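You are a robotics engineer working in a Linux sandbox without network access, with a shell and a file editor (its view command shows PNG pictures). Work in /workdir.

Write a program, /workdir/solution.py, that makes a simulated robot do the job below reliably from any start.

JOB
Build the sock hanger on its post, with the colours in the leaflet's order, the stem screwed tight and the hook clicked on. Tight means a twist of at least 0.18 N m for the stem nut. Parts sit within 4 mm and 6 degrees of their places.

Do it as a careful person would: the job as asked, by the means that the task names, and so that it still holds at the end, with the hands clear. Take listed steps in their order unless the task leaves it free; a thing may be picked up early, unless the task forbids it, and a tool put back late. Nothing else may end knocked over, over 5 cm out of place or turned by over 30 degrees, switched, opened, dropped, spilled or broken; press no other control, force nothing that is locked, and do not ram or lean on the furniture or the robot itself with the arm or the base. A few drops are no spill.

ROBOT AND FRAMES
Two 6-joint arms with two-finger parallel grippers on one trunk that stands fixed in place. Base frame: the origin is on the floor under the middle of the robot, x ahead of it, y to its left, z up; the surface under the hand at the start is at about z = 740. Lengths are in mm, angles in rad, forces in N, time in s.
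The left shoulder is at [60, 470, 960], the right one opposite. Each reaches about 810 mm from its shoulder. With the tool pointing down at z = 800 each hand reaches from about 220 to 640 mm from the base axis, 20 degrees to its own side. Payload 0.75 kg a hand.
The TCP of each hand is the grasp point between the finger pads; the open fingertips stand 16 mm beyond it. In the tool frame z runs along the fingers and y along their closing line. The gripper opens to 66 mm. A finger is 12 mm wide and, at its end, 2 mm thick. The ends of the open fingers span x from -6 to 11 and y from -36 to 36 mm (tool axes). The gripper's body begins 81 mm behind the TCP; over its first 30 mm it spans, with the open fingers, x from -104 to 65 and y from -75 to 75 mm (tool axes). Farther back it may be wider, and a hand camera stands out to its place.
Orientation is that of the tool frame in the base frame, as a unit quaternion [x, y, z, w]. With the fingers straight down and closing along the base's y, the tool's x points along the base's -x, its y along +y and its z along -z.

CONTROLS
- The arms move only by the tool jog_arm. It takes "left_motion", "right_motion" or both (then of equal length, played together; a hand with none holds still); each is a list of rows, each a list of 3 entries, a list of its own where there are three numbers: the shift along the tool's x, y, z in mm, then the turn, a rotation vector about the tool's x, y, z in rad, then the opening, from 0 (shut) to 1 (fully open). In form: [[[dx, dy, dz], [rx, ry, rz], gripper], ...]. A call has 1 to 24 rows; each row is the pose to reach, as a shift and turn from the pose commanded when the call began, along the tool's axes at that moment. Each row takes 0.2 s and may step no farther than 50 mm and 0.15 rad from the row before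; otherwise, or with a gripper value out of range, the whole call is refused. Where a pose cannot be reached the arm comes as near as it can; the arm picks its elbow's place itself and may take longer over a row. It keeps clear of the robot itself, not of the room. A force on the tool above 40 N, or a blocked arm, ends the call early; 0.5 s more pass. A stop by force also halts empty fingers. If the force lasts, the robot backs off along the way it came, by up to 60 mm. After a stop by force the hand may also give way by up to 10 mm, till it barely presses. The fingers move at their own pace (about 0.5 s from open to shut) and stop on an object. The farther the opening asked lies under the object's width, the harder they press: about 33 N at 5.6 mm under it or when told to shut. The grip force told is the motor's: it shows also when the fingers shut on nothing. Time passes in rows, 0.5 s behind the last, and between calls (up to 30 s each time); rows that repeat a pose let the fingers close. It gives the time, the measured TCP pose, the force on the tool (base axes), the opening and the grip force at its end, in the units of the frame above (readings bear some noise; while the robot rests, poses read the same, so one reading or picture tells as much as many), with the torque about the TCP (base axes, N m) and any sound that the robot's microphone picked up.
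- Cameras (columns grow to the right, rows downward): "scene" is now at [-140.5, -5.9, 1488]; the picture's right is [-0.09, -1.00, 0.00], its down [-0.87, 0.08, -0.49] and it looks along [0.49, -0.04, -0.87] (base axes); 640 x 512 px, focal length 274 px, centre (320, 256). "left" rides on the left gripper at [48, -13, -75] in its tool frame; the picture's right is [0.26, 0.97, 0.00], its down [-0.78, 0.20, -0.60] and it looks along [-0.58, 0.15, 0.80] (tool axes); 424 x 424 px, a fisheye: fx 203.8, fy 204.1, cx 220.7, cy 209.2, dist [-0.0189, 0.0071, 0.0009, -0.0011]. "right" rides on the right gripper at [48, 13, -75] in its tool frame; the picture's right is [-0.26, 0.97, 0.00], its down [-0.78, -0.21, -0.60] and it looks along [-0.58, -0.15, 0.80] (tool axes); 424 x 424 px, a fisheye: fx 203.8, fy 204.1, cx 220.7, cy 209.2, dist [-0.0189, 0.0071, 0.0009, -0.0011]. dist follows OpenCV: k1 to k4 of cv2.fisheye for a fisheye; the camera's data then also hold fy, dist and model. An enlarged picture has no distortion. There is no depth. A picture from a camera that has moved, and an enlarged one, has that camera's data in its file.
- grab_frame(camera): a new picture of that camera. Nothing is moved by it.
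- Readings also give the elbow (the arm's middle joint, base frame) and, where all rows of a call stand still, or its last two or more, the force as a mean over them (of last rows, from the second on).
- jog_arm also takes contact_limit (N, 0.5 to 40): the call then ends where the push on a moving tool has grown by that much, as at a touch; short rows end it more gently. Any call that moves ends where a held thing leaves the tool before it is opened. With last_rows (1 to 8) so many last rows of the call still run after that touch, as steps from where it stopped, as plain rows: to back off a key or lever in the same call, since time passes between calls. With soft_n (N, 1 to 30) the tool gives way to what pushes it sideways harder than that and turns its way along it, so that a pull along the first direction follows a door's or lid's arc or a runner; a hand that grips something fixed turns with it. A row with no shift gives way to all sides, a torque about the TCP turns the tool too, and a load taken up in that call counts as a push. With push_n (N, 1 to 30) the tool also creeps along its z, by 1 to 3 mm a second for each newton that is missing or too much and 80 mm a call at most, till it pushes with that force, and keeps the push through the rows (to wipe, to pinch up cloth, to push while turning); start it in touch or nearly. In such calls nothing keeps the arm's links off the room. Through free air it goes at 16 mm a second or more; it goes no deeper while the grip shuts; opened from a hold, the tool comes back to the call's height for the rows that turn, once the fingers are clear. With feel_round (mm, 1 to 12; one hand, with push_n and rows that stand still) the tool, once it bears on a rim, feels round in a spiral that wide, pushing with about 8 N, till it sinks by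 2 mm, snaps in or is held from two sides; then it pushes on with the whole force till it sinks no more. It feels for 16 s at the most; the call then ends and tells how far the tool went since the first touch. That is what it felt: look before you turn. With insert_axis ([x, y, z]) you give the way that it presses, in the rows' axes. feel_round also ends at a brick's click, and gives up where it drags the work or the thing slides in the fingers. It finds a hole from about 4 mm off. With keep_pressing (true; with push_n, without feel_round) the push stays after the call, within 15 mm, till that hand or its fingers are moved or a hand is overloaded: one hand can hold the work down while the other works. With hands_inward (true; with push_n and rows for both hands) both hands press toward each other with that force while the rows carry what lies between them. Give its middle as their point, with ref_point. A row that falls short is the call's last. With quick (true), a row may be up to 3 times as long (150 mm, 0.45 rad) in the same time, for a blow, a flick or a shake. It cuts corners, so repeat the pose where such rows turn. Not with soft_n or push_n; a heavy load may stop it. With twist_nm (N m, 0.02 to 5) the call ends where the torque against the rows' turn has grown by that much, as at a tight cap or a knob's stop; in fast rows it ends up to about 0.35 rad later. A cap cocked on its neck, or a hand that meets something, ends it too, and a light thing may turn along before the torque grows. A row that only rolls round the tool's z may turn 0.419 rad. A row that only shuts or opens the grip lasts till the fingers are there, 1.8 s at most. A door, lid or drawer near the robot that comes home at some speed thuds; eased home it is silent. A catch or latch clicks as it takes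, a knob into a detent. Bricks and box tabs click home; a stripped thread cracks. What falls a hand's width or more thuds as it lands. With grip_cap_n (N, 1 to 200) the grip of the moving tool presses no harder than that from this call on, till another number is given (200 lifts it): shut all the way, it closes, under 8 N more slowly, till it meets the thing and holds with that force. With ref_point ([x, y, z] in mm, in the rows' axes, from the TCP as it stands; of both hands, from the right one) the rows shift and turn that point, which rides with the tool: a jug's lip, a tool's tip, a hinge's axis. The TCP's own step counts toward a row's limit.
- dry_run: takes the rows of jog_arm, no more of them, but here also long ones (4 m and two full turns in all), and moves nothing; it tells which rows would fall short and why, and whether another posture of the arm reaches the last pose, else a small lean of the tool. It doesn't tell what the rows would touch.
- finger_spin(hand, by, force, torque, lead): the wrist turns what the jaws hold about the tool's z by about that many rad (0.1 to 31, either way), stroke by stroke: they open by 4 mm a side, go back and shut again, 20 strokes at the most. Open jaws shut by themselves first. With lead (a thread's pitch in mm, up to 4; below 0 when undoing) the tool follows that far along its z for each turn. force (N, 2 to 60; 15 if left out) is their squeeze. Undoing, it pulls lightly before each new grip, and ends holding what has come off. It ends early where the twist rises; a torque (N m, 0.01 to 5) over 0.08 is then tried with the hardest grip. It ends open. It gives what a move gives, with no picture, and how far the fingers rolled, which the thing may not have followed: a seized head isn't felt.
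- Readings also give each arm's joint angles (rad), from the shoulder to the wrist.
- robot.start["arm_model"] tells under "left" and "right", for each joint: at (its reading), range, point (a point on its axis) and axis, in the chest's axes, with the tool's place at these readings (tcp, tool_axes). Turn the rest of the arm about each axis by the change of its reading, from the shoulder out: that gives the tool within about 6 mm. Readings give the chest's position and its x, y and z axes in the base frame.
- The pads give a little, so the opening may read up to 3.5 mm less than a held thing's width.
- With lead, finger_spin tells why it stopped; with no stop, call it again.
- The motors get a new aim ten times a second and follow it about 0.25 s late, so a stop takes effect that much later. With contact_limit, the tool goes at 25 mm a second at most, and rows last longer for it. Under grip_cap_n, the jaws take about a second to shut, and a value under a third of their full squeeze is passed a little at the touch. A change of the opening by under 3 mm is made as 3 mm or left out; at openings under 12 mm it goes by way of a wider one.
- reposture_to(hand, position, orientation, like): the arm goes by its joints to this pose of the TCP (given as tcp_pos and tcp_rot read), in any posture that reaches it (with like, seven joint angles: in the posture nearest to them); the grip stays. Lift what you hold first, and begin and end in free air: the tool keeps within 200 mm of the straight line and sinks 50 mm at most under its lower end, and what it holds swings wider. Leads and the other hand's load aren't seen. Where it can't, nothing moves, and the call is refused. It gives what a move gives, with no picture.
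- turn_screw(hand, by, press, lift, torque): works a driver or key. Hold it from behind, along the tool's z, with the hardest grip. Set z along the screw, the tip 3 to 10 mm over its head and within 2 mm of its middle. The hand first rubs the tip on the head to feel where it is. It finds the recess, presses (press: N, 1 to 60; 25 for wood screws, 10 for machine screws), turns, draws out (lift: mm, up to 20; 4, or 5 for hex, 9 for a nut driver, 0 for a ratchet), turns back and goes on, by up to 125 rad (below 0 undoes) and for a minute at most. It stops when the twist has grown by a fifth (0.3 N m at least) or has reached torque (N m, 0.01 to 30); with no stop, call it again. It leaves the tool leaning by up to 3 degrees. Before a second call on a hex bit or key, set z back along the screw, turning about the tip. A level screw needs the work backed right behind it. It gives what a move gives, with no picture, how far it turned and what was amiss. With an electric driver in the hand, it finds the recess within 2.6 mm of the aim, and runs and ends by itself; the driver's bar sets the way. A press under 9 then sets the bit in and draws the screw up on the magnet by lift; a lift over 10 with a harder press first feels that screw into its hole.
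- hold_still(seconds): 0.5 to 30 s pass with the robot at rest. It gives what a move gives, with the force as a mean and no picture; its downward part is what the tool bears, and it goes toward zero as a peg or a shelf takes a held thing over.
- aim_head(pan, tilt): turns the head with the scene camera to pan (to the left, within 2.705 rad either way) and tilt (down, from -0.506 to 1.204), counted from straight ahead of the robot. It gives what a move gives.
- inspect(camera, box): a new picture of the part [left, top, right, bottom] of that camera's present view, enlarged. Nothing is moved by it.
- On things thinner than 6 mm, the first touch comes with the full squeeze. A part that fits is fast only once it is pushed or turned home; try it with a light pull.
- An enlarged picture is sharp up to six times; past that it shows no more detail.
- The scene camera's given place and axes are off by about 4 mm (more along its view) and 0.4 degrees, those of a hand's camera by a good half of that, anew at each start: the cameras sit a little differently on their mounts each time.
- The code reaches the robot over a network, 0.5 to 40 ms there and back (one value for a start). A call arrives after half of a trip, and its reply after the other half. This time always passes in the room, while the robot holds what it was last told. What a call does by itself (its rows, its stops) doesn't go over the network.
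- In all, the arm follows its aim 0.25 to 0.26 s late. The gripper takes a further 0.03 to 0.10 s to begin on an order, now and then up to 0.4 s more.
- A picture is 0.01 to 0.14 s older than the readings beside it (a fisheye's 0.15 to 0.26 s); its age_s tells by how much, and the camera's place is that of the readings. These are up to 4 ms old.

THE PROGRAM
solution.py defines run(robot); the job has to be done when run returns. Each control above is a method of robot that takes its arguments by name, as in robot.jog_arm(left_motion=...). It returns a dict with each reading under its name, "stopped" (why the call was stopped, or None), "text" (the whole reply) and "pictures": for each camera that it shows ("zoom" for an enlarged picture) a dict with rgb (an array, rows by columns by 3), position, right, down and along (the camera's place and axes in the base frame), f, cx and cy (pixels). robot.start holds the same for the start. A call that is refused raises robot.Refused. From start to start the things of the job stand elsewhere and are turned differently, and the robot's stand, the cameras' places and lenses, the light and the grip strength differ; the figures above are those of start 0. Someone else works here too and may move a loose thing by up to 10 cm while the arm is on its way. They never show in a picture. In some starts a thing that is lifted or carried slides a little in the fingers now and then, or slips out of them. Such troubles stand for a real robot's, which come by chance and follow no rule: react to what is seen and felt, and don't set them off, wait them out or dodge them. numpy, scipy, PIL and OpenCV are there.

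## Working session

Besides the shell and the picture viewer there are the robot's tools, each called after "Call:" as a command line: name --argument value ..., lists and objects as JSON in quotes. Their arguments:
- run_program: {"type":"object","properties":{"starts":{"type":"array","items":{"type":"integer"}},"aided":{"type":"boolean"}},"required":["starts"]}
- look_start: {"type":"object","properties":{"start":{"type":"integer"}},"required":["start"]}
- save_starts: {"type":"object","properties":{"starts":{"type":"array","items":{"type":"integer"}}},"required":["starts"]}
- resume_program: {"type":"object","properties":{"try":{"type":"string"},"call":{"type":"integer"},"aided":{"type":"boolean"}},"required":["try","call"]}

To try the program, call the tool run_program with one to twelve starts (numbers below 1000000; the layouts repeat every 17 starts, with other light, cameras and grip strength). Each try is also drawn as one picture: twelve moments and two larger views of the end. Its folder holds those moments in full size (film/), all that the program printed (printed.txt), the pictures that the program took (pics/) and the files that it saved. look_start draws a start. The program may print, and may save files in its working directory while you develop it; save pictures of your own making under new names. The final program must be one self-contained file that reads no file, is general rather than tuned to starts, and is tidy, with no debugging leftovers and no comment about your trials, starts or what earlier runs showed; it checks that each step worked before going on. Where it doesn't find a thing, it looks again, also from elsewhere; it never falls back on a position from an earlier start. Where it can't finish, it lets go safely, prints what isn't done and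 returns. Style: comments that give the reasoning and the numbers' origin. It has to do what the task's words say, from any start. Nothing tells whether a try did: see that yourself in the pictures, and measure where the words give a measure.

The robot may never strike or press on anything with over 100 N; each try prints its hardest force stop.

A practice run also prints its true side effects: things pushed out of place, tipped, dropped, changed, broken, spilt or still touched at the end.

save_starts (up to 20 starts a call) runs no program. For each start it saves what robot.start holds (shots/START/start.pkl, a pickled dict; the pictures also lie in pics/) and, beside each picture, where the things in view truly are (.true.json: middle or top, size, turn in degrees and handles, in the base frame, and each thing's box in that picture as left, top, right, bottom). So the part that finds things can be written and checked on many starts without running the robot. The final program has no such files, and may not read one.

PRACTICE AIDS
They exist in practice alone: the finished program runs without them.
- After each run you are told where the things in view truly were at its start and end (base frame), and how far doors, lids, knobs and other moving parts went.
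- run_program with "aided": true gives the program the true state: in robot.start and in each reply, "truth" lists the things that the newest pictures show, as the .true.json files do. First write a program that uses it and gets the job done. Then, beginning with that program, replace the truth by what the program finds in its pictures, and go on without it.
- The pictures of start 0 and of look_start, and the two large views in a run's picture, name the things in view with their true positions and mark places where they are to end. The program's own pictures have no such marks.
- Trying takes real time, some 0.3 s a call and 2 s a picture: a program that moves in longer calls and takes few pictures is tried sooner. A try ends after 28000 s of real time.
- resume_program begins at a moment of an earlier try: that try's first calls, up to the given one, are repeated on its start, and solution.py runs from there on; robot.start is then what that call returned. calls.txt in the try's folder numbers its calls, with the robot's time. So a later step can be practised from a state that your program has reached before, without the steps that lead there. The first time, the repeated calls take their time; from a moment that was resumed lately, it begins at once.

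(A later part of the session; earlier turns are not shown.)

```bash
cd /workdir && cat src/h_*.py
```

```text
# ---------------------------------------------------------------------------
# Picking up, passing from hand to hand, letting go
# ---------------------------------------------------------------------------

class Plan:
    """Which hand picks a thing up by which grasp, and where it lays it down if it cannot mount it so."""

    def __init__(self, cost, hand, grasp, spot=None):
        self.cost, self.hand, self.grasp, self.spot = cost, hand, grasp, spot


def plan_for(world, thing, seat, coming=()):
    """The cheapest plan that brings a thing into a hand that can mount it; None if there is none.

    coming are obstacles that are not there yet. Only a peg arm is long enough to change hands;
    if once is not enough, it is taken as it best can be, and passed to and fro.
    """
    obstacles, grasps = world.standing(thing) + list(coming), thing.grasps
    picks = {hand: pick_costs(hand, thing.T, grasps, obstacles) for hand in world.hands}
    mounts = {hand: seat.costs(hand, grasps, obstacles).min(0) for hand in world.hands}

    def cheapest(costs):
        return [Plan(costs(hand).min(), hand, grasps[costs(hand).argmin()])
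                for hand in world.hands if np.isfinite(costs(hand)).any()]

    plans = cheapest(lambda hand: picks[hand] + mounts[hand])
    if not plans and thing in world.arms:
        for hand in world.hands:
            found = plan_handover(world, hand, grasps, picks[hand], mounts[world.other(hand)], obstacles)
            plans += [Plan(found[0] + 2, hand, found[1])] if found else []
        plans = plans or cheapest(lambda hand: picks[hand] + 20)
    return min(plans, key=lambda plan: plan.cost, default=None)


def free_spots(world, obstacles):
    """Places on the table with room for a part, clear of the star and the table's edges, and that room."""
    grid = np.array(list(itertools.product(np.arange(90 - TABLE_FRONT, 200, 25),
                                           np.arange(90 - TABLE_SIDE, TABLE_SIDE - 89, 25), [0])))
    spots = grid[np.linalg.norm(grid, axis=1) > STAR_RADIUS + 75] + [*world.hub.T[:2, 3], TABLE + 12]
    room = clearance(spots[:, None], 0, obstacles[1:], 130)
    return spots[room > 70], room[room > 70]


def laid_flat(thing, T):
    """T moved so that the thing's middle is at x = y = 0, and it hangs a millimetre above the table."""
    centre = apply(T, middle(thing.shape))
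    return shift(-centre[0], -centre[1], TABLE + 1 - apply(T, thing.shape.corners)[:, 2].min()) @ T


def plan_relay(world, thing, seat, coming=()):
    """The plan to lay a thing on a free spot from where the same hand can later take it to its seat.

    Failing that, a spot where it is at least easy to pick up again will do.
    """
    now, plans = world.standing(thing), []
    later, centre = now + list(coming), apply(thing.T, middle(thing.shape))
    flat, (spots, room) = laid_flat(thing, thing.T), free_spots(world, later)
    for hand in world.hands:
        picks = pick_costs(hand, thing.T, thing.grasps, now)
        best = np.argsort(picks)[:min(60, np.isfinite(picks).sum())]
        if not len(best):
            continue
        mounts = seat.costs(hand, thing.grasps, later).min(0)
        able = np.isfinite(mounts)
        # A lying part is best taken from its upper end, so that end should point at the shoulder.
        out = spots - shoulder(hand.side)
        offs = np.array([0] if thing.shape is DISC else [0, 30, -30, 60, -60, 90, -90]) * DEG
        turns = heading(out)[:, None] + offs - heading(centre - shoulder(hand.side) if thing.shape is DISC
                                                       else -thing.T[:3, 2])
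        effort = (np.linalg.norm(spots - centre, axis=1) / 600 + (130 - room) / 40)[:, None]
        effort = effort + np.abs(offs) / 2 + np.abs(wrap(turns)) / 4
        tried = 0
        for i, j in zip(*np.unravel_index(np.argsort(effort, None), effort.shape)):
            T = shift(*spots[i, :2]) @ rot_z(turns[i, j]) @ flat
            lays = picks[best] + pick_costs(hand, T, [thing.grasps[k] for k in best], now)
            if np.isfinite(lays).any():
                again = pick_costs(hand, T, thing.grasps, later)
                cost = lays.min() + effort[i, j] + 2 * min((again + mounts)[able].min(initial=np.inf), again.min() + 5)
                plans.append(Plan(cost, hand, thing.grasps[best[lays.argmin()]], spot=T))
                tried += 1
                if tried >= 12 and min(plan.cost for plan in plans) < 10 or tried == 60:
                    break
    return min(plans, key=lambda plan: plan.cost, default=None)


def middle(shape):
    return (shape.corners.min(0) + shape.corners.max(0)) / 2


def sight(world, hand, thing, T, front, mm, deg, least=FOUND):
    """Go to the pose front and find a thing that is thought to be at T. Returns its pose or None.

    It may be off by mm along the base's axes and by deg about its own. One picture tells the
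    distance badly, so the hand also looks from beside, on its way there.
    """
    mate, marks = world.other(hand), apply(T, thing.shape.corners)
    steps = np.array(list(itertools.product((25, 0, -25, -50), (55, -55, 35, -35), (10, -10, -45))))
    asides = front @ np.array([shift(*step) for step in steps])
    costs = strain(hand, asides[None]) + np.linalg.norm(asides[:, :3, 3] - hand.at[:3, 3], axis=1) / 300
    costs += (55 - np.abs(steps[:, 1])) / 20
    costs += [3 * gripper_shape(round(hand.opening)).blocks(hand.eye[:3, 3], apply(inv(aside), marks), 2).mean()
              for aside in asides]
    costs[hand_clearance(hand, asides, hand.opening, world.standing() + world.bodies(mate)) < 15] = np.inf
    views = []
    for tool in [asides[costs.argmin()], front] if np.isfinite(costs).any() else [front]:
        world.go(hand, tool)
        views.insert(0, hand.look(marks, 20))
    if len(views) == 1:                                   # then its known height has to tell the distance
        mm = np.multiply(mm, [1, 1, 0.1])
    cov = spread(mm, 0) + spread(0, deg, T @ shift(*middle(thing.shape)), T[:3, 3])
    fit = locate(thing.shape, T, cov, views, world.standing(thing)[1:] + [mate.gripper], 2.5 * np.max(mm))
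    for view in views: note('sight', view=pack(view), T=fit.T, guess=T, name=thing.name)  # DEV
    say('sight', thing.name, len(views), '%.2f' % fit.score, fmt(gap(T, fit.T)))  # DEV
    return fit.T if fit.score > least else None


def close_on(hand, T, grasp):
    """Go straight to the grasp of a thing at T, and shut the fingers on it."""
    target = T @ grasp.T
    hand.follow(hand.line(target, 12))
    hand.settle(target, 1.0, 2)
    # The fingers draw the thing into their middle plane and square to their faces.
    slip = gap(inv(grasp.T), inv(hand.at) @ T)
    pinch = nudged(inv(grasp.T), slip * [1, 0, 1, 0, 0, 0])
    hand.grip(0)
    say('close', hand.name, 'width %.1f' % hand.width, fmt(slip))  # DEV
    if not hand.shut_on(grasp.width):
        hand.grip(grasp.width + PICK_GAP)
        hand.back_off(APPROACH)
        return None
    return pinch


def seize(world, thing, planner):
    """Grip a thing by the planner's plan, made anew if the thing is not where it was. Returns the hand."""
    least = FOUND
    for _ in range(6):
        if thing.T is None:
            find(world, thing)
        plan, planned = planner(), thing.T
        if plan is None:
            raise Trouble(f"no hand can get at the {thing.name}")
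        hand, grasp = plan.hand, plan.grasp
        say('plan', thing.name, hand.name, gname(grasp), '%.1f' % plan.cost, '' if plan.spot is None else plan.spot[:2, 3])  # DEV
        hand.opening = grasp.width + PICK_GAP
        # What lies on the table may lie partly on the board, and so aslant. A round part's spin is no matter.
        turns = [1, 1, 4] if thing.racked else [5, 5, 0.01 if thing.shape in (DISC, NUT) else 5]
        T = sight(world, hand, thing, planned, planned @ grasp.T @ shift(z=-APPROACH), [6, 6, 3], turns, least)
        if T is None:
            find(world, thing)
            least = FAINT if norm(gap(planned, thing.T)[:3]) < 10 else FOUND     # it is there after all
            continue
        world.move(thing, T)
        moved = gap(planned @ grasp.T, T @ grasp.T)
        if (norm(moved[:3]) > 15 or norm(moved[3:]) > 12 * DEG
                or np.isinf(pick_costs(hand, T, [grasp], world.standing(thing))[0])):
            continue
        hand.follow(hand.line(T @ grasp.T @ shift(z=-25), 15))
        thing.held = close_on(hand, T, grasp)
        if thing.held is not None:
            thing.plan = plan
            return hand
    raise Trouble(f"the {thing.name} could not be gripped")


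def comes_along(hand, spots, before, was):
    """How much better a surface's spots suit having moved with the hand than having stayed (-2 to 2).

    before is a picture of them, taken with the tool at was.
    """
    moved = apply(hand.at @ inv(was), spots)
    after = hand.look(np.vstack([spots, moved]), 4)
    shown = np.ones(len(spots), bool)
    for view, tool in ((before, was), (after, hand.at)):
        shown &= view.inside(view.project(spots))
        for shape, T in view.hiders + [(hand.load.shape, tool @ hand.load.held)]:
            shown &= ~shape.blocks(apply(inv(T), view.camera[:3, 3]), apply(inv(T), spots), 3)
    if shown.sum() < 50:
        return -2.0
    lights = [sample(view.smooth.mean(2), view.project(P[shown])[None])[0]
              for view, P in ((before, spots), (after, spots), (after, moved))]
    stayed, carried = np.corrcoef(np.log(np.array(lights) + 10))[0, 1:]
    say('  rack', shown.sum(), '%.2f %.2f' % (stayed, carried), hand.told('force'))  # DEV
    return carried - stayed


def draw_out(hand, T, pieces):
    """Draw the load, a peg arm at T, so far out of its rack that it can no longer jam.

    Its droop takes up all the play, and a cocked tenon lifts the rack. So it is set upright first.
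    If the rack comes along all the same, it is lowered, and the tenon is leant another way.
    """
    top = list(itertools.product(np.arange(-16, 17, 1.5), np.arange(-22, 22, 1.5), [-1.5]))
    spots = np.vstack([apply(piece.T, top) for piece in pieces])
    for roll, pitch in ((0, 0), (1.5, 0), (-1.5, 0), (0, -1.5), (0, 1.5)):
        was, before = hand.at, hand.look(spots, 4)
        upright = T @ rot_x(roll * DEG) @ rot_y(pitch * DEG - DROOP) @ inv(hand.load.held)
        hand.follow(np.vstack([hand.line(upright, 3), hand.line(shift(z=14) @ upright, 5, upright)]))
        if comes_along(hand, spots, before, was) < (0 if roll or pitch else -0.3):
            return
        hand.follow(hand.line(was, 4))
    hand.load.T = T
    let_go(hand)
    raise Trouble("a peg arm sticks in its rack")


def pick(world, thing, planner):
    hand = seize(world, thing, planner)
    T, start = thing.T, hand.at
    hand.load, hand.grasp, thing.T = thing, thing.plan.grasp, None
    pieces = [piece for piece in world.racks if piece.T is not None and norm(gap(piece.T, T)[:3]) < 100]
    if thing in world.arms and any(norm(gap(piece.T, T)[:3]) < 12 for piece in pieces):
        draw_out(hand, T, pieces)
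    if thing.racked:
        thing.racked, thing.rests = False, LOOSE_ARM_RESTS
    hand.follow(hand.line(shift(z=32 + start[2, 3] - hand.at[2, 3]) @ hand.at, 8))


def let_go(hand):
    """Open the fingers a little, so that they stay clear of the neighbours, and draw them back."""
    hand.grip(min(hand.width + 1.5 + RELEASE_GAP, FULL_OPENING))
    if hand.width < hand.opening - 2:                     # wedged between them, they would drag them along
        say('WEDGED', hand.width, hand.opening)  # DEV
        hand.grip(hand.width)
    hand.load = None
    hand.back_off(APPROACH)


def hand_over(world, giver, seat):
    """Pass a peg arm to the other hand: by a grasp that can mount it or, failing that, by any.

    The giver holds it at a meeting place; the other hand looks at it there and takes it.
    """
    taker, thing, obstacles = world.other(giver), giver.load, world.standing()
    for costs in (seat.costs(taker, ARM_GRASPS, obstacles).min(0),
                  np.array([grasp.cost + 2 * grasp.mounts for grasp in ARM_GRASPS])):
        found = plan_handover(world, giver, [giver.grasp], np.zeros(1), costs, obstacles)
        if found:
            break
    else:
        raise Trouble(f"the other hand cannot take the {thing.name}")
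    take, meeting, back = found[2:]
    say('pass', taker.name, gname(take), '%.1f' % found[0])  # DEV
    world.go(giver, meeting @ giver.grasp.T)
    for _ in range(3):
        T = giver.at @ thing.held
        taker.opening = take.width + PICK_GAP
        T = sight(world, taker, thing, T, T @ take.T @ back, 4, 2.5)
        if T is None:
            continue
        taker.follow(taker.line(T @ take.T @ nudged(np.eye(4), 0.5 * gap(np.eye(4), back)), 15))
        held = close_on(taker, T, take)
        if held is not None:
            taker.load, taker.grasp, thing.held = thing, take, held
            return let_go(giver)
    raise Trouble(f"the {thing.name} could not be passed from hand to hand")


def lay_down(world, hand, T):
    """Set the load down at T, which is a millimetre above the table."""
    thing = hand.load
    target = T @ inv(thing.held)
    world.go(hand, shift(z=30) @ target)
    hand.follow(hand.line(shift(z=-1.5) @ target, 6))
    thing.T = shift(z=-1) @ T
    let_go(hand)


def set_aside(world, hand):
    """Lay the load on a near free spot, as nearly in a way that it can rest as the hand is able."""
    thing, width, obstacles = hand.load, hand.grasp.width, world.standing()
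    spots, room = free_spots(world, obstacles)
    efforts = np.linalg.norm(spots - hand.at[:3, 3], axis=1) / 300 + (130 - room) / 40
    places = [(shift(*spots[k, :2]) @ rot_z(turn), efforts[k])
              for k in np.argsort(efforts)[:90] for turn in ALL_ROUND[::3]]
    poses = np.array([laid_flat(thing, rot_y(np.pi - lean * DEG) @ rot_z(spin) @ thing.held)
                      for lean in range(0, 71, 5) for spin in ALL_ROUND])
    gripper = apply(poses @ inv(thing.held), gripper_shape(round(width + PICK_GAP)).corners)
    poses = poses[gripper[..., 2].min(1) > TABLE - 3]
    level = (poses[:, 2, :3] @ np.array([rest[2, :3] for rest, _ in thing.rests]).T).max(1)
    for T in poses[np.argsort(-level)[:60:3]]:
        tools = [Grasp(place @ T @ inv(thing.held), width, effort, False) for place, effort in places]
        costs = pick_costs(hand, np.eye(4), tools, obstacles)
        if np.isfinite(costs).any():
            return lay_down(world, hand, tools[costs.argmin()].T @ thing.held)
    raise Trouble(f"there is no place to set the {thing.name} down")


def fetch(world, thing, seat):
    """Bring a thing into a hand that can mount it, passing it on or laying it down anew if need be."""
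    for _ in range(8):
        hand = world.holder(thing)
        if hand is None:
            pick(world, thing, lambda: plan_for(world, thing, seat) or plan_relay(world, thing, seat))
        elif np.isfinite(seat.costs(hand, [hand.grasp], world.standing())).any():
            return hand
        elif thing in world.arms:
            hand_over(world, hand, seat)
        elif thing.plan.spot is not None:
            lay_down(world, hand, thing.plan.spot)
        else:
            set_aside(world, hand)
    raise Trouble(f"the {thing.name} cannot be taken so that it can be mounted")


def clear_away(world, thing, seat):
    """Move a loose part that would be hard to get at under or beside the finished star."""
    star = [(ARMS["blue"], socket(world, k * 45 * DEG)) for k in range(8)]
    if world.holder(thing):
        set_aside(world, world.holder(thing))
    if thing.T is None:
        find(world, thing)
    away = norm((apply(thing.T, middle(thing.shape)) - seat.T[:3, 3])[:2])
    if away < STAR_RADIUS + 130:
        later = plan_for(world, thing, seat, star) if away > STAR_RADIUS + 40 else None
        if (later is None or later.cost > 1.5) and plan_relay(world, thing, seat, star):
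            pick(world, thing, lambda: plan_relay(world, thing, seat, star))
            lay_down(world, thing.plan.hand, thing.plan.spot)


def rack_moves(world, colours):
    """For each rack that stands in the way of the star: one of its middle arms, and where that has to go.

    A seated arm's pegs must pass the rack, and the arms of later colours that are still in it. The
    rack goes 40 mm and 20 degrees at most, and so stays within its place (5 cm, 30 degrees).
    """
    moves, skin = [], ARMS["blue"].skin
    for arm in world.arms:
        rack = world.rack_at(arm.T)
        arms = [thing for thing in rack if thing in world.arms]
        centre = np.mean([apply(thing.T, middle(RACK)) for thing in arms], 0)
        if arm is not min(arms, key=lambda thing: norm(thing.T[:3, 3] - centre)):
            continue

        def room(shifts):
            """By shift of the rack, how far the star stays from it; more than 14 mm is of no use."""
            least, present = np.full(len(shifts), 14.0), rack
            for colour, angle in colours:
                present = [thing for thing in present if thing.shape is not ARMS[colour]]
                star = np.vstack([apply(socket(world, angle + turn), skin[skin[:, 0] > 50]) for turn in (0, np.pi)])
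                least = np.minimum(least, clearance(apply(inv(shifts), star), 0, [(t.shape, t.T) for t in present], 14))
            return least

        if room(np.eye(4)[None])[0] < 6:
            steps = np.array(list(itertools.product(range(-40, 41, 5), range(-40, 41, 5), range(-20, 21, 5))))
            steps = steps[np.hypot(steps[:, 0], steps[:, 1]) <= 40]
            shifts = np.array([nudged(np.eye(4), np.array([x, y, 0, 0, 0, turn * DEG]), centre)
                               for x, y, turn in steps])
            body = apply(shifts, np.vstack([apply(thing.T, thing.shape.skin[::3]) for thing in rack]))
            free = np.minimum(clearance(body, 0, world.standing(*rack)[1:], 8),
                              body[..., 0].min(1) - (world.hub.T[0, 3] - TABLE_FRONT))
            gains = room(shifts) + 2 * free - np.linalg.norm(steps * [1, 1, 2], axis=1) / 10
            say('rack', arm.name, room(np.eye(4)[None]), steps[gains.argmax()], room(shifts[[gains.argmax()]]), free[gains.argmax()])  # DEV
            moves.append((arm, shifts[gains.argmax()] @ arm.T))
    return moves


def drag_rack(world, arm, goal):
    """Grip an arm over its tenon, and draw its rack along by it until the arm stands at goal."""
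    def planner():
        grasps, plans = [grasp for grasp in ARM_GRASPS if grasp.mounts], []
        for hand in world.hands:
            costs = pick_costs(hand, arm.T, grasps, world.standing(arm))
            costs += pick_costs(hand, goal, grasps, world.standing(*world.rack_at(arm.T)))
            plans += [Plan(costs.min(), hand, grasps[costs.argmin()])] if np.isfinite(costs).any() else []
        return min(plans, key=lambda plan: plan.cost, default=None)

    hand = seize(world, arm, planner)
    press(hand, hand.at, nudged(hand.at, gap(arm.T, goal) * [1, 1, 0, 0, 0, 1], arm.T[:3, 3]))
    dragged = nudged(arm.T, gap(arm.T, hand.at @ arm.held) * [1, 1, 0, 0, 0, 1])
    hand.relax()
    world.move(arm, dragged)
    let_go(hand)
    seen = sight(world, hand, arm, dragged, hand.at, [6, 6, 3], [1, 1, 4])
    say('dragged', fmt(gap(goal, dragged)), seen is not None and fmt(gap(goal, seen)))  # DEV
    if seen is not None:
        world.move(arm, seen)
    if seen is None or norm(gap(goal, seen)[:2]) > 9:
        raise Trouble("the rack has not gone along")


# ---------------------------------------------------------------------------
# Measuring a held part against its seat, with the idle hand as a second eye
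# ---------------------------------------------------------------------------

def watch(world, hand, thing, parts, tools):
    """Bring the idle hand to where it sees a thing from the side, as it and the tool take these poses."""
    idle = world.other(hand)
    marks = apply(parts[0], thing.shape.skin[np.linalg.norm(thing.shape.skin, axis=1) < 26])
    spot = marks.mean(0)
    # The spot lies straight ahead of the camera, so the idle hand's own fingers do not hide it.
    choices = np.array(list(itertools.product(range(0, 360, 15), (15, 25, 35, 45), (200, 240, 290), (0, 90, -90))))
    around, above, far, roll = choices.T
    poses = shift(*spot) @ rot_z(around * DEG) @ rot_y((90 + above) * DEG) @ rot_z(roll * DEG)
    poses[:, :3, 3] -= poses[:, :3, 2] * far[:, None] + poses[:, :3, :3] @ idle.eye[:3, 3]
    costs = strain(idle, poses[None]) + far / 200 + above / 60
    costs += np.abs(poses[:, :3, 2] @ unit(spot - apply(tools[0], hand.eye[:3, 3])))
    if thing.shape in ARMS.values():          # a bar shows its pitch from the side only
        costs += 1.5 * np.abs(poses[:, :3, 2] @ parts[0][:3, 0])
    working = [body for T in tools for body in arm_bodies(hand, T, hand.width)]
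    obstacles = world.standing() + working + [(thing.shape, T) for T in parts]
    best = np.nonzero(np.isfinite(costs))[0]
    best = best[hand_clearance(idle, poses[best], idle.width, obstacles) > 22]
    for k in best:
        eye = apply(poses[k], idle.eye[:3, 3])
        costs[k] += 4 * np.any([shape.blocks(apply(inv(T), eye), apply(inv(T), marks))
                                for shape, T in world.standing(thing)[1:] + working[:1]], 0).mean()
        if thing.shape.colour == "white":     # it hardly shows against the leaflet or the bright room
            behind = eye + (marks - eye) * (eye[2] - TABLE) / np.maximum(eye[2] - marks[:, 2:], 1)
            sheet = inv(world.leaflet.T)
            costs[k] += 2 * (LEAFLET.blocks(apply(sheet, eye), apply(sheet, behind), 15)
                             | (np.abs(behind[:, 1]) > TABLE_SIDE)).mean()
    if not take_post(world, idle, list(zip(costs[best], poses[best]))):
        raise Trouble(f"there is no place from which to watch the {thing.name}")


def take_post(world, idle, posts):
    """Go to the best of these (cost, pose) that can be reached; next time, one that looks another way is better."""
    for tries in (5, 12) if posts else ():
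        ranked = sorted(posts, key=lambda p: p[0] + np.abs(idle.joints_for(p[1]) - idle.joints).max() / 4)
        for _, post in ranked[:tries]:
            idle.leave()
            path = world.route(idle, post)
            if path is not None:
                say('watch %.0f %.0f' % (heading(post[:3, 2]) / DEG % 360, np.arcsin(-post[2, 2]) / DEG))  # DEV
                idle.follow(path)
                idle.posts = [(cost + 4 * max(0.0, 1 - angle_between(T[:3, 2], post[:3, 2]) / (60 * DEG)), T)
                              for cost, T in posts]
                return True
        world.park(idle)
    return False


# The unknown nudges: of the working hand, the watching hand, the part, and the watcher at its former post.
WORKER, WATCHER, PART, FORMER = np.eye(4)


def fit_to_seat(world, hand, thing, seat, views, part):
    """Find from two (view, nudge) where the hands and a part truly are, as counted from its seat.

    A part in the fingers can slide along them and tip about their closing line; one that was let
    go in its seat may stand too high. Returns how well the second view made out the part (0 if it
    did not find the seat), the part's pose as the hands count it so far, and both hands' nudges.
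    """
    idle, held, centre, base = world.other(hand), thing is hand.load, seat.T[:3, 3], seat.references[0]
    own, mate, placed = hand.gripper, idle.gripper, spread(3, 1.2)
    play = (spread([2, 0.7, 2], [0.7, 3, 0.7], hand.at @ shift(z=10), centre) if held
            else spread([0.7, 0.7, 4], [1, 2, 2], part, centre))
    start = np.zeros((4, 6))
    for view, mix in views:
        hiders = world.standing(thing, base)[1:] + [own, mate, (thing.shape, part)]
        seen = locate(base.shape, base.T, placed, [view], hiders, 8, 2)
        start -= np.outer(mix, gap(shift(*centre), seen.T @ inv(base.T) @ shift(*centre))) * (seen.score > FAINT)
    references = [(ref.shape, ref.T, np.zeros(4)) for ref in seat.references]
    hiders = [(*own, WORKER), (*mate, WATCHER)]
    hiders += [(*body, np.zeros(4)) for body in world.standing(thing, *seat.references)[1:]]
    shapes = [thing.shape] + ([GLARING_ARMS[thing.shape.colour]] if thing in world.arms else [])

    def fit(start, unseen):
        x, shares, counts = max((adjust([(shape, part, PART + held * WORKER)] + references, hiders, views,
                                        [placed, placed, play, placed], centre, start, (16, 8, 4, 2, 1.2), unseen)
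                                 for shape in shapes), key=lambda fit: fit[1][0, 1])
        return x, shares, counts, (shares * counts)[1:].sum(0) / (counts[1:].sum(0) + 5)

    x, shares, counts, pooled = fit(start, ())
    if (shares * counts)[1:, 0].sum() < 28:               # mere scraps of the seat, seen past the fingers, mislead
        x, shares, counts, pooled = fit(np.outer(WATCHER, start[1]), [(b + 1, 0) for b in range(len(references))])
    for view, mix in views:  # DEV
        note('measure', view=pack(view), x=x, held=held, part=part, centre=centre, name=thing.name, k=mix.argmax(), own=own[1], mate=mate[1], widths=(hand.width, idle.width), things=[(t.name, t.T) for t in world.things if t is not thing], refs=[r.name for r in seat.references])  # DEV
    say('measure' + '2' * int(views[0][1][3]), np.r_[shares[0], pooled], np.r_[counts[0], counts[1:].sum(0)].astype(int), 'tool', fmt(x[0]), 'part', fmt(x[2]))  # DEV
    return shares[0, 1] * (pooled[1] > FAINT), nudged(part, x[2], centre), x[:2]


def slid_load(world, hand, view):
    """The pose that suits a picture best, for a load that may have slid or tipped far in the fingers."""
    thing, pinch = hand.load, hand.at @ shift(z=10)
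    hiders = world.standing()[1:] + [hand.gripper]
    guesses = pinch @ rot_y(np.arange(-36, 37, 12) * DEG) @ shift(z=-10) @ thing.held
    fit = max((locate(thing.shape, T, spread([6, 2, 6], [1, 6, 1], pinch, T[:3, 3]), [view], hiders, 16, 2)
               for T in guesses), key=lambda fit: fit.score * min(fit.points, 60))
    slip = gap(thing.held, inv(hand.at) @ fit.T)
    say('slid', '%.2f' % fit.score, fit.points, fmt(slip))  # DEV
    return hand.at @ nudged(thing.held, slip * [1, 0, 1, 0, 1, 0])


def measure(world, hand, thing, seat, two_sides=False):
    """Fit a part to its seat, from other posts too if need be. Returns whether that worked.

    One side view tells the distance badly, and the working hand's own camera may see too little
    of the seat past its fingers to make up for that. Where it matters, two side views do.
    """
    idle, held, base, former = world.other(hand), thing is hand.load, seat.references[0], None
    skin, top = thing.shape.skin, base.shape.skin[base.shape.skin[:, 2] > -1]
    if thing in world.arms:                               # its inner end is enough, and shows larger
        skin = skin[np.linalg.norm(skin, axis=1) < 45]
    for posts_left in range(2 + two_sides, -1, -1):
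        world.link.call("hold_still", seconds=0.5)        # the pictures are up to 0.26 s old
        part = hand.at @ thing.held if held else thing.T
        points = np.vstack([apply(part, skin), apply(base.T, top)])
        side = idle.look(points, 6)
        views = [(former, FORMER) if former else (hand.look(points, 6), WORKER), (side, WATCHER)]
        score, part, nudges = fit_to_seat(world, hand, thing, seat, views, part)
        if held and score < FOUND + 0.05:
            slid = fit_to_seat(world, hand, thing, seat, views, slid_load(world, hand, side))
            if slid[0] > max(score, FOUND):
                score, part, nudges = slid
        if score > (FAINT if thing.shape.colour == "white" else FOUND):
            if held:
                thing.held = inv(hand.at) @ part
            else:
                thing.T = part
            for eye, nudge in zip((hand, idle), nudges):
                eye.fix = nudged(eye.fix, nudge, seat.T[:3, 3])
            if former or not two_sides:
                return True
            former = side
        if not posts_left or not take_post(world, idle, idle.posts):
            break
    return former is not None
```

```bash
cd /workdir && cat src/c_*.py
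```

```text
# ---------------------------------------------------------------------------
# Arm kinematics; the lengths follow from the joint points in robot.start["arm_model"]
# ---------------------------------------------------------------------------

UPPER_ARM, FOREARM, WRIST_TO_TCP, UPPER_BEND = 305.94, 300.0, 199.7, 0.1974
# The joints' ranges less a margin. The wrist stays bent, since its neighbours spin round
# when it passes through straight, and so does the elbow (0.197 is straight).
JOINT_LOW = np.array([-2.9, -1.7, 0.34, -2.9, 0.22, -3.02])
JOINT_HIGH = np.array([2.9, 1.15, 3.0, 2.9, 2.12, 3.02])


def shoulder(side):
    """side is +1 for the right arm and -1 for the left, whose rolling joints count the other way."""
    return np.array([60.0, -470.0 * side, 960.0])


def joint_frames(side, q):
    q = np.moveaxis(np.asarray(q, float), -1, 0)
    waist = shift(*shoulder(side)) @ rot_z(side * q[0])
    elbow = waist @ rot_y(q[1] + UPPER_BEND) @ shift(z=UPPER_ARM) @ rot_y(q[2] - UPPER_BEND)
    wrist = elbow @ rot_z(side * q[3]) @ shift(z=FOREARM) @ rot_y(q[4])
    return waist, elbow, wrist, wrist @ rot_z(side * q[5]) @ shift(z=WRIST_TO_TCP)


def forward(side, q):
    return joint_frames(side, q)[3]


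def jacobian(side, q):
    waist, elbow, wrist, tool = joint_frames(side, q)
    joints = ((waist, 2, side), (waist, 1, 1), (elbow, 1, 1), (elbow, 2, side), (wrist, 1, 1), (wrist, 2, side))
    axes = np.array([F[:3, k] * sign for F, k, sign in joints])
    levers = np.array([tool[:3, 3] - F[:3, 3] for F, _, _ in joints])
    return np.c_[np.cross(axes, levers), axes].T


def inverse(side, T):
    """The elbow-up joint angles for T; beyond reach, those of the stretched arm."""
    w = T[..., :3, 3] - WRIST_TO_TCP * T[..., :3, 2] - shoulder(side)
    d = np.linalg.norm(w, axis=-1)
    down = np.arccos(w[..., 2] / d)
    upper = down - np.arccos(np.clip((UPPER_ARM ** 2 + d * d - FOREARM ** 2) / (2 * UPPER_ARM * d), -1, 1))
    fore = down + np.arccos(np.clip((FOREARM ** 2 + d * d - UPPER_ARM ** 2) / (2 * FOREARM * d), -1, 1))
    M = rot_y(-fore) @ rot_z(-heading(w)) @ T
    return np.stack([side * heading(w), upper - UPPER_BEND, fore - upper + UPPER_BEND,
                     side * np.arctan2(M[..., 1, 2], M[..., 0, 2]), np.arccos(np.clip(M[..., 2, 2], -1, 1)),
                     side * np.arctan2(M[..., 2, 1], -M[..., 2, 0])], -1)


def joint_room(q):
    return np.minimum(q - JOINT_LOW, JOINT_HIGH - q).min(-1)


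def tool_at(p, towards, lean):
    """Fingers down at p, leaning by lean towards a heading; the camera is on the side they lean from."""
    return shift(*p) @ rot_z(towards) @ rot_y(np.pi - lean)


def eased(rows):
    """Shares 0..1 of a move that takes so many rows at full pace; a long one starts and ends slower."""
    n = max(1, int(np.ceil(rows)))
    steps = np.r_[0.5, np.ones(n - 1), 0.5] if n > 2 else np.ones(n)
    return np.cumsum(steps) / steps.sum()


# ---------------------------------------------------------------------------
# One hand: true poses in, rows out
# ---------------------------------------------------------------------------

FULL_OPENING = 66.0
# What makes the true pose differ from the one read: six joint zeros, the sag of the three
# pitching joints, and what the fingertips leave unknown of the camera's seat (shift and turn).
# Their likely sizes:
ERROR_SIZES = np.r_[np.array([1.2, 1.2, 1.2, 2.5, 2.5, 2.5, 0.4, 0.4, 0.4]) * DEG, [0.7] * 3, [0.25 * DEG] * 3]
# How far a joint's command has to lead it (rad) to keep it sliding against its friction,
# backward and forward, as measured in free air. Each hand refines its own copy as it goes.
SLIDING_LEAD = np.array([[-0.003, -0.033, -0.014, -0.002, -0.004, -0.002],
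                         [0.003, -0.003, 0.002, 0.002, 0.001, 0.002]])
LEAD_PLAY = np.array([0.003, 0.015, 0.01, 0.001, 0.004, 0.001])
STIFFNESS = np.array([80, 300, 260, 45, 45, 10])      # N m per rad that a joint trails its command


class Link:
    """The robot's calls, and the newest reply that had readings."""

    def __init__(self, robot):
        self.robot, self.reply = robot, robot.start
        self.heard = ""                       # the sounds picked up since this was last cleared

    def ask(self, name, **arguments):
        try:
            return getattr(self.robot, name)(**arguments)
        except self.robot.Refused as refusal:
            raise Trouble(f"{name} was refused: {refusal}")

    def call(self, name, **arguments):
        self.reply = self.ask(name, **arguments)
        self.heard += str(self.reply.get("heard", ""))
        if self.reply.get("heard") or self.reply["stopped"]: say('HEARD', self.reply.get("heard"), self.reply["stopped"])  # DEV
        return self.reply

    def enlarge(self, camera, uv, margin, least):
        """An enlarged picture that holds these pixels of the camera, at least least pixels high."""
        size = np.array(self.robot.start["pictures"][camera]["rgb"].shape[1::-1], float)
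        low, high = np.clip(uv.min(0) - margin, 0, size), np.clip(uv.max(0) + margin, 0, size)
        half = size / 2 * min(1.0, max(((high - low) / size).max(), least / size[1]))
        middle = np.clip((low + high) / 2, half, size - half)
        box = np.r_[middle - half, middle + half].round().astype(int).tolist()
        return View(self.ask("inspect", camera=camera, box=box)["pictures"]["zoom"])


class Hand:
    def __init__(self, link, name):
        self.link, self.name, self.side = link, name, 1 if name == "right" else -1
        self.errors = np.zeros(len(ERROR_SIZES))
        self.fix = np.eye(4)                  # what the cameras add to the error model at this place
        self.lead = SLIDING_LEAD.copy()
        self.command = None                   # the commanded pose, while it is known
        self.opening = self.width
        self.load = self.grasp = None         # the thing in the fingers, and how it was taken
        self.posts = []                       # while it watches the other hand: (cost, pose) to do so from
        self.lens = link.reply["pictures"][name]
        self.mount = inv(self.reading) @ View(self.lens).camera
        self.seat = np.zeros(6)               # the camera's nudge on its mount, as the fingertips show it

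    def told(self, key):
        return self.link.reply[f"{self.name}_{key}"]

    @property
    def width(self):
        return float(self.told("grip_width"))

    def shut_on(self, width):
        """Whether the fingers are shut on a thing this wide; the pads give by up to 3.5 mm."""
        return -4.0 < self.width - width < 1.5

    @property
    def reading(self):
        return pose(Rotation.from_quat(self.told("tcp_rot")).as_matrix(), self.told("tcp_pos"))

    @property
    def joints(self):
        """The joint readings, sharpened by the TCP reading, which has the finer digits."""
        q = np.delete(np.array(self.told("joint angles"), float), 2)
        J = jacobian(self.side, q)[:3] / 0.1
        miss = (self.reading[:3, 3] - forward(self.side, q)[:3, 3]) / 0.1
        return q + np.linalg.solve(J.T @ J + np.eye(6) / 0.0006 ** 2, J.T @ miss)

    def leave(self):
        """Forget what holds only for the place where the hand has been."""
        self.fix, self.posts = np.eye(4), []

    def offsets(self, q, errors=None):
        errors = self.errors if errors is None else errors
        pitch = np.cumsum(q[..., [1, 2, 4]], -1) + [UPPER_BEND, 0, 0]
        return errors[:6] + (np.sin(pitch) * errors[6:9]) @ np.eye(6)[[1, 2, 4]]

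    def pose_at(self, q):
        return self.fix @ forward(self.side, q + self.offsets(q))

    def joints_for(self, T):
        q = inverse(self.side, inv(self.fix) @ T)
        return q - self.offsets(q - self.offsets(q))

    def room(self, T):
        """By how much (rad) the joints stay inside their limits at T; below 0 it is out of reach."""
        q = self.joints_for(T)
        return np.minimum(joint_room(q), joint_room(q + self.offsets(q) * [0, 0, 1, 0, 0, 0]))

    @property
    def at(self):
        return self.pose_at(self.joints)

    @property
    def gripper(self):
        return gripper_shape(round(self.width)), self.at

    def true_camera(self, q, given, errors):
        return (forward(self.side, q + self.offsets(q, errors)) @ inv(forward(self.side, q))
                @ given @ nudged(np.eye(4), self.seat + errors[9:]))

    @property
    def eye(self):
        """The camera's true pose in the tool frame."""
        return self.mount @ nudged(np.eye(4), self.seat + self.errors[9:])

    # -- pictures -----------------------------------------------------------

    def pixels(self, P):
        """Fisheye pixels of points given in the tool frame."""
        Q = apply(inv(self.eye), P)
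        angle = np.arctan2(np.hypot(Q[:, 0], Q[:, 1]), Q[:, 2])
        angle = angle * (1 + self.lens["dist"][0] * angle ** 2 + self.lens["dist"][1] * angle ** 4)
        return unit(Q[:, :2]) * (self.lens["f"] * angle)[:, None] + [self.lens["cx"], self.lens["cy"]]

    def look(self, points, margin=12):
        """An enlarged picture round the points. Its camera is the true one, not the one given."""
        uv = self.pixels(apply(inv(self.at), np.atleast_2d(points)))
        view = self.link.enlarge(self.name, uv, margin, 75)
        view.given, view.joints = view.camera, self.joints
        view.camera = self.fix @ self.true_camera(view.joints, view.given, self.errors)
        view.hiders = [self.gripper]
        return view

    # -- motion -------------------------------------------------------------

    def command_for(self, q):
        """The pose to command for these joint angles; a pose cannot ask for an elbow beyond straight."""
        return forward(self.side, np.maximum(q, [-9, -9, UPPER_BEND + 0.07, -9, -9, -9]))

    def aim(self, q):
        """Command these joint angles outright, which also tells the pose that rows count from."""
        self.command, T = None, self.command_for(q)
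        self.link.call("reposture_to", hand=self.name, position=T[:3, 3].tolist(),
                       orientation=Rotation.from_matrix(T[:3, :3]).as_quat().tolist(),
                       like=list(self.told("joint angles")))
        self.command = T

    def commanded(self):
        """The commanded pose. No reading tells it, so after a stop it is set anew where the hand is."""
        if self.command is None:
            self.aim(self.joints + self.lead.mean(0))
        return self.command

    def rows(self, poses):
        """The motion argument that commands these poses (as the motors count), a row each."""
        rows, turn = [], np.zeros(3)
        for S in inv(self.commanded()) @ poses:
            short_way = rotvec(S)                         # past half a turn it has to go on the long way round
            turn = min(short_way, short_way - 2 * np.pi * unit(short_way), key=lambda v: norm(v - turn))
            rows.append([S[:3, 3].tolist(), turn.tolist(), float(np.clip(self.opening / FULL_OPENING, 0, 1))])
        return {self.name + "_motion": rows}

    def barred(self, path):
        """Whether the robot would cut this path of joint angles short, to keep clear of itself."""
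        marks = path[np.unique(np.linspace(0, len(path) - 1, 24).round().astype(int))]
        text = self.link.ask("dry_run", **self.rows(self.command_for(marks + self.lead.mean(0))))["text"]
        if "every row" not in text: say('DRY', text[:200])  # DEV
        return "would meet" in text

    def send(self, poses, **options):
        """Command these poses, a row each. Returns why it stopped or was cut short, or None."""
        for start in range(0, len(poses), 24):
            chunk = poses[start:start + 24]
            reply = self.link.call("jog_arm", **self.rows(chunk), **options)
            short = "out of reach" in reply["text"]
            if short: say('SHORT', [v for k, v in reply.items() if 'out of reach' in k])  # DEV
            self.command = None if reply["stopped"] or short or "push_n" in options else chunk[-1]
            if reply["stopped"] or short and "would meet" in reply["text"]:
                return reply["stopped"] or "it came too near the robot itself"
        return None

    def play(self, aims, **options):
        """Command these joint angles, with more rows put in where a step is too long for one."""
        poses, last = [], self.commanded()
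        for T in self.command_for(aims):
            d = gap(last, T)
            n = int(max(norm(d[:3]) / 48, norm(d[3:]) / 0.145)) + 1
            poses += [nudged(last, d * (i + 1) / n) for i in range(n)]
            last = T
        return self.send(poses, **options)

    def leading(self, path):
        """The commands that take the joints along a path, each led by what its friction takes."""
        way = np.clip(np.diff(np.vstack([self.joints, path]), axis=0) / 0.0004, -1, 1)
        middle = self.lead.mean(0)
        return path + middle + way * (self.lead[1] - middle), way[-1]

    def follow(self, path, **options):
        """Move along a path of joint angles through free air, and learn from where it ends."""
        aims, way = self.leading(np.array(path))
        # Joints left under load creep on, so the command ends in the middle of their friction.
        stopped = self.play(np.vstack([aims, aims[-1], path[-1] + self.lead.mean(0)]), **options)
        if stopped:
            raise Trouble(f"the {self.name} arm was stopped: {stopped}")
        miss = path[-1] - self.joints
        for j in np.nonzero((np.abs(way) == 1) & (np.abs(miss) < 0.02))[0]:
            self.lead[int(way[j] > 0), j] += 0.5 * np.clip(miss[j], -0.004, 0.004)
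        self.lead = np.clip(self.lead, SLIDING_LEAD - LEAD_PLAY, SLIDING_LEAD + LEAD_PLAY)

    def line(self, target, pace=20.0, start=None):
        """Joint angles along the straight way to target, pace mm a row at most, eased at both ends."""
        start = self.at if start is None else start
        d = gap(start, target)
        shares = eased(max(norm(d[:3]) / pace, norm(d[3:]) / (0.004 * pace + 0.02)))
        return self.joints_for(np.array([nudged(start, d * s) for s in shares]))

    def swing(self, a, b, pace=40.0):
        """From joint angles a to b with every joint turning evenly: it keeps within reach and limits."""
        marks = forward(self.side, np.linspace(a, b, 7))
        steps = np.array([gap(A, B) for A, B in zip(marks, marks[1:])])
        rows = 6 * max(np.linalg.norm(steps[:, :3], axis=1).max() / pace,
                       np.linalg.norm(steps[:, 3:], axis=1).max() / (0.0035 * pace))
        return a + np.outer(eased(rows), b - a)

    def settle(self, target, tolerance=0.7, tries=4):
        """Small moves until the TCP reads within tolerance of target. Returns what is left (mm)."""
        for _ in range(tries):
            d = gap(self.at, target)
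            if norm(d[:3]) < tolerance and norm(d[3:]) < (0.3 + 0.5 * tolerance) * DEG:
                break
            self.aim(self.leading(self.joints_for(target)[None])[0][0])
        return norm(gap(self.at, target)[:3])

    def back_off(self, far):
        """Draw the fingers back along themselves, leaning them a little if the arm's reach asks for it."""
        T = self.at @ shift(z=-far)
        axis = unit(np.cross(shoulder(self.side) - T[:3, 3], T[:3, 2]))
        leaning = np.array([nudged(T, np.r_[0, 0, 0, axis * a * DEG]) for a in sorted(range(-15, 16), key=abs)])
        self.follow(self.line(leaning[np.minimum(self.room(leaning), 0).argmax()], 12))

    def pushing(self, q, force, point):
        """By how much the command leads the joint angles q when the tool pushes through a point."""
        wrench = np.r_[force, np.cross(point - self.pose_at(q)[:3, 3], force)]
        return jacobian(self.side, q).T @ wrench / 1000 / STIFFNESS

    def bear(self, q, force, point):
        """With the tool blocked at the joint angles q, push with this force through a point.

        A command that merely lay beyond the work would also shove it sideways and twist it.
        """
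        way, middle = np.sign(np.linalg.solve(jacobian(self.side, q), np.r_[force, 0, 0, 0])), self.lead.mean(0)
        return self.play(np.tile(q + middle + way * (self.lead[1] - middle) + self.pushing(q, force, point), (3, 1)))

    def relax(self):
        """Stop pressing: command the pose that the hand has."""
        self.play((self.joints + self.lead.mean(0))[None])

    def feel_down(self, far):
        """Push straight down with 6 N, and feel for a way in up to so far to the sides."""
        self.relax()
        self.send([self.commanded()] * 2, push_n=6, feel_round=far, insert_axis=(-self.commanded()[2, :3]).tolist())
        say('  felt', self.link.reply['stopped'], [v for k, v in self.link.reply.items() if 'first touch' in k])  # DEV

    def grip(self, opening):
        self.opening = opening
        self.send([self.commanded()] * 3)
```

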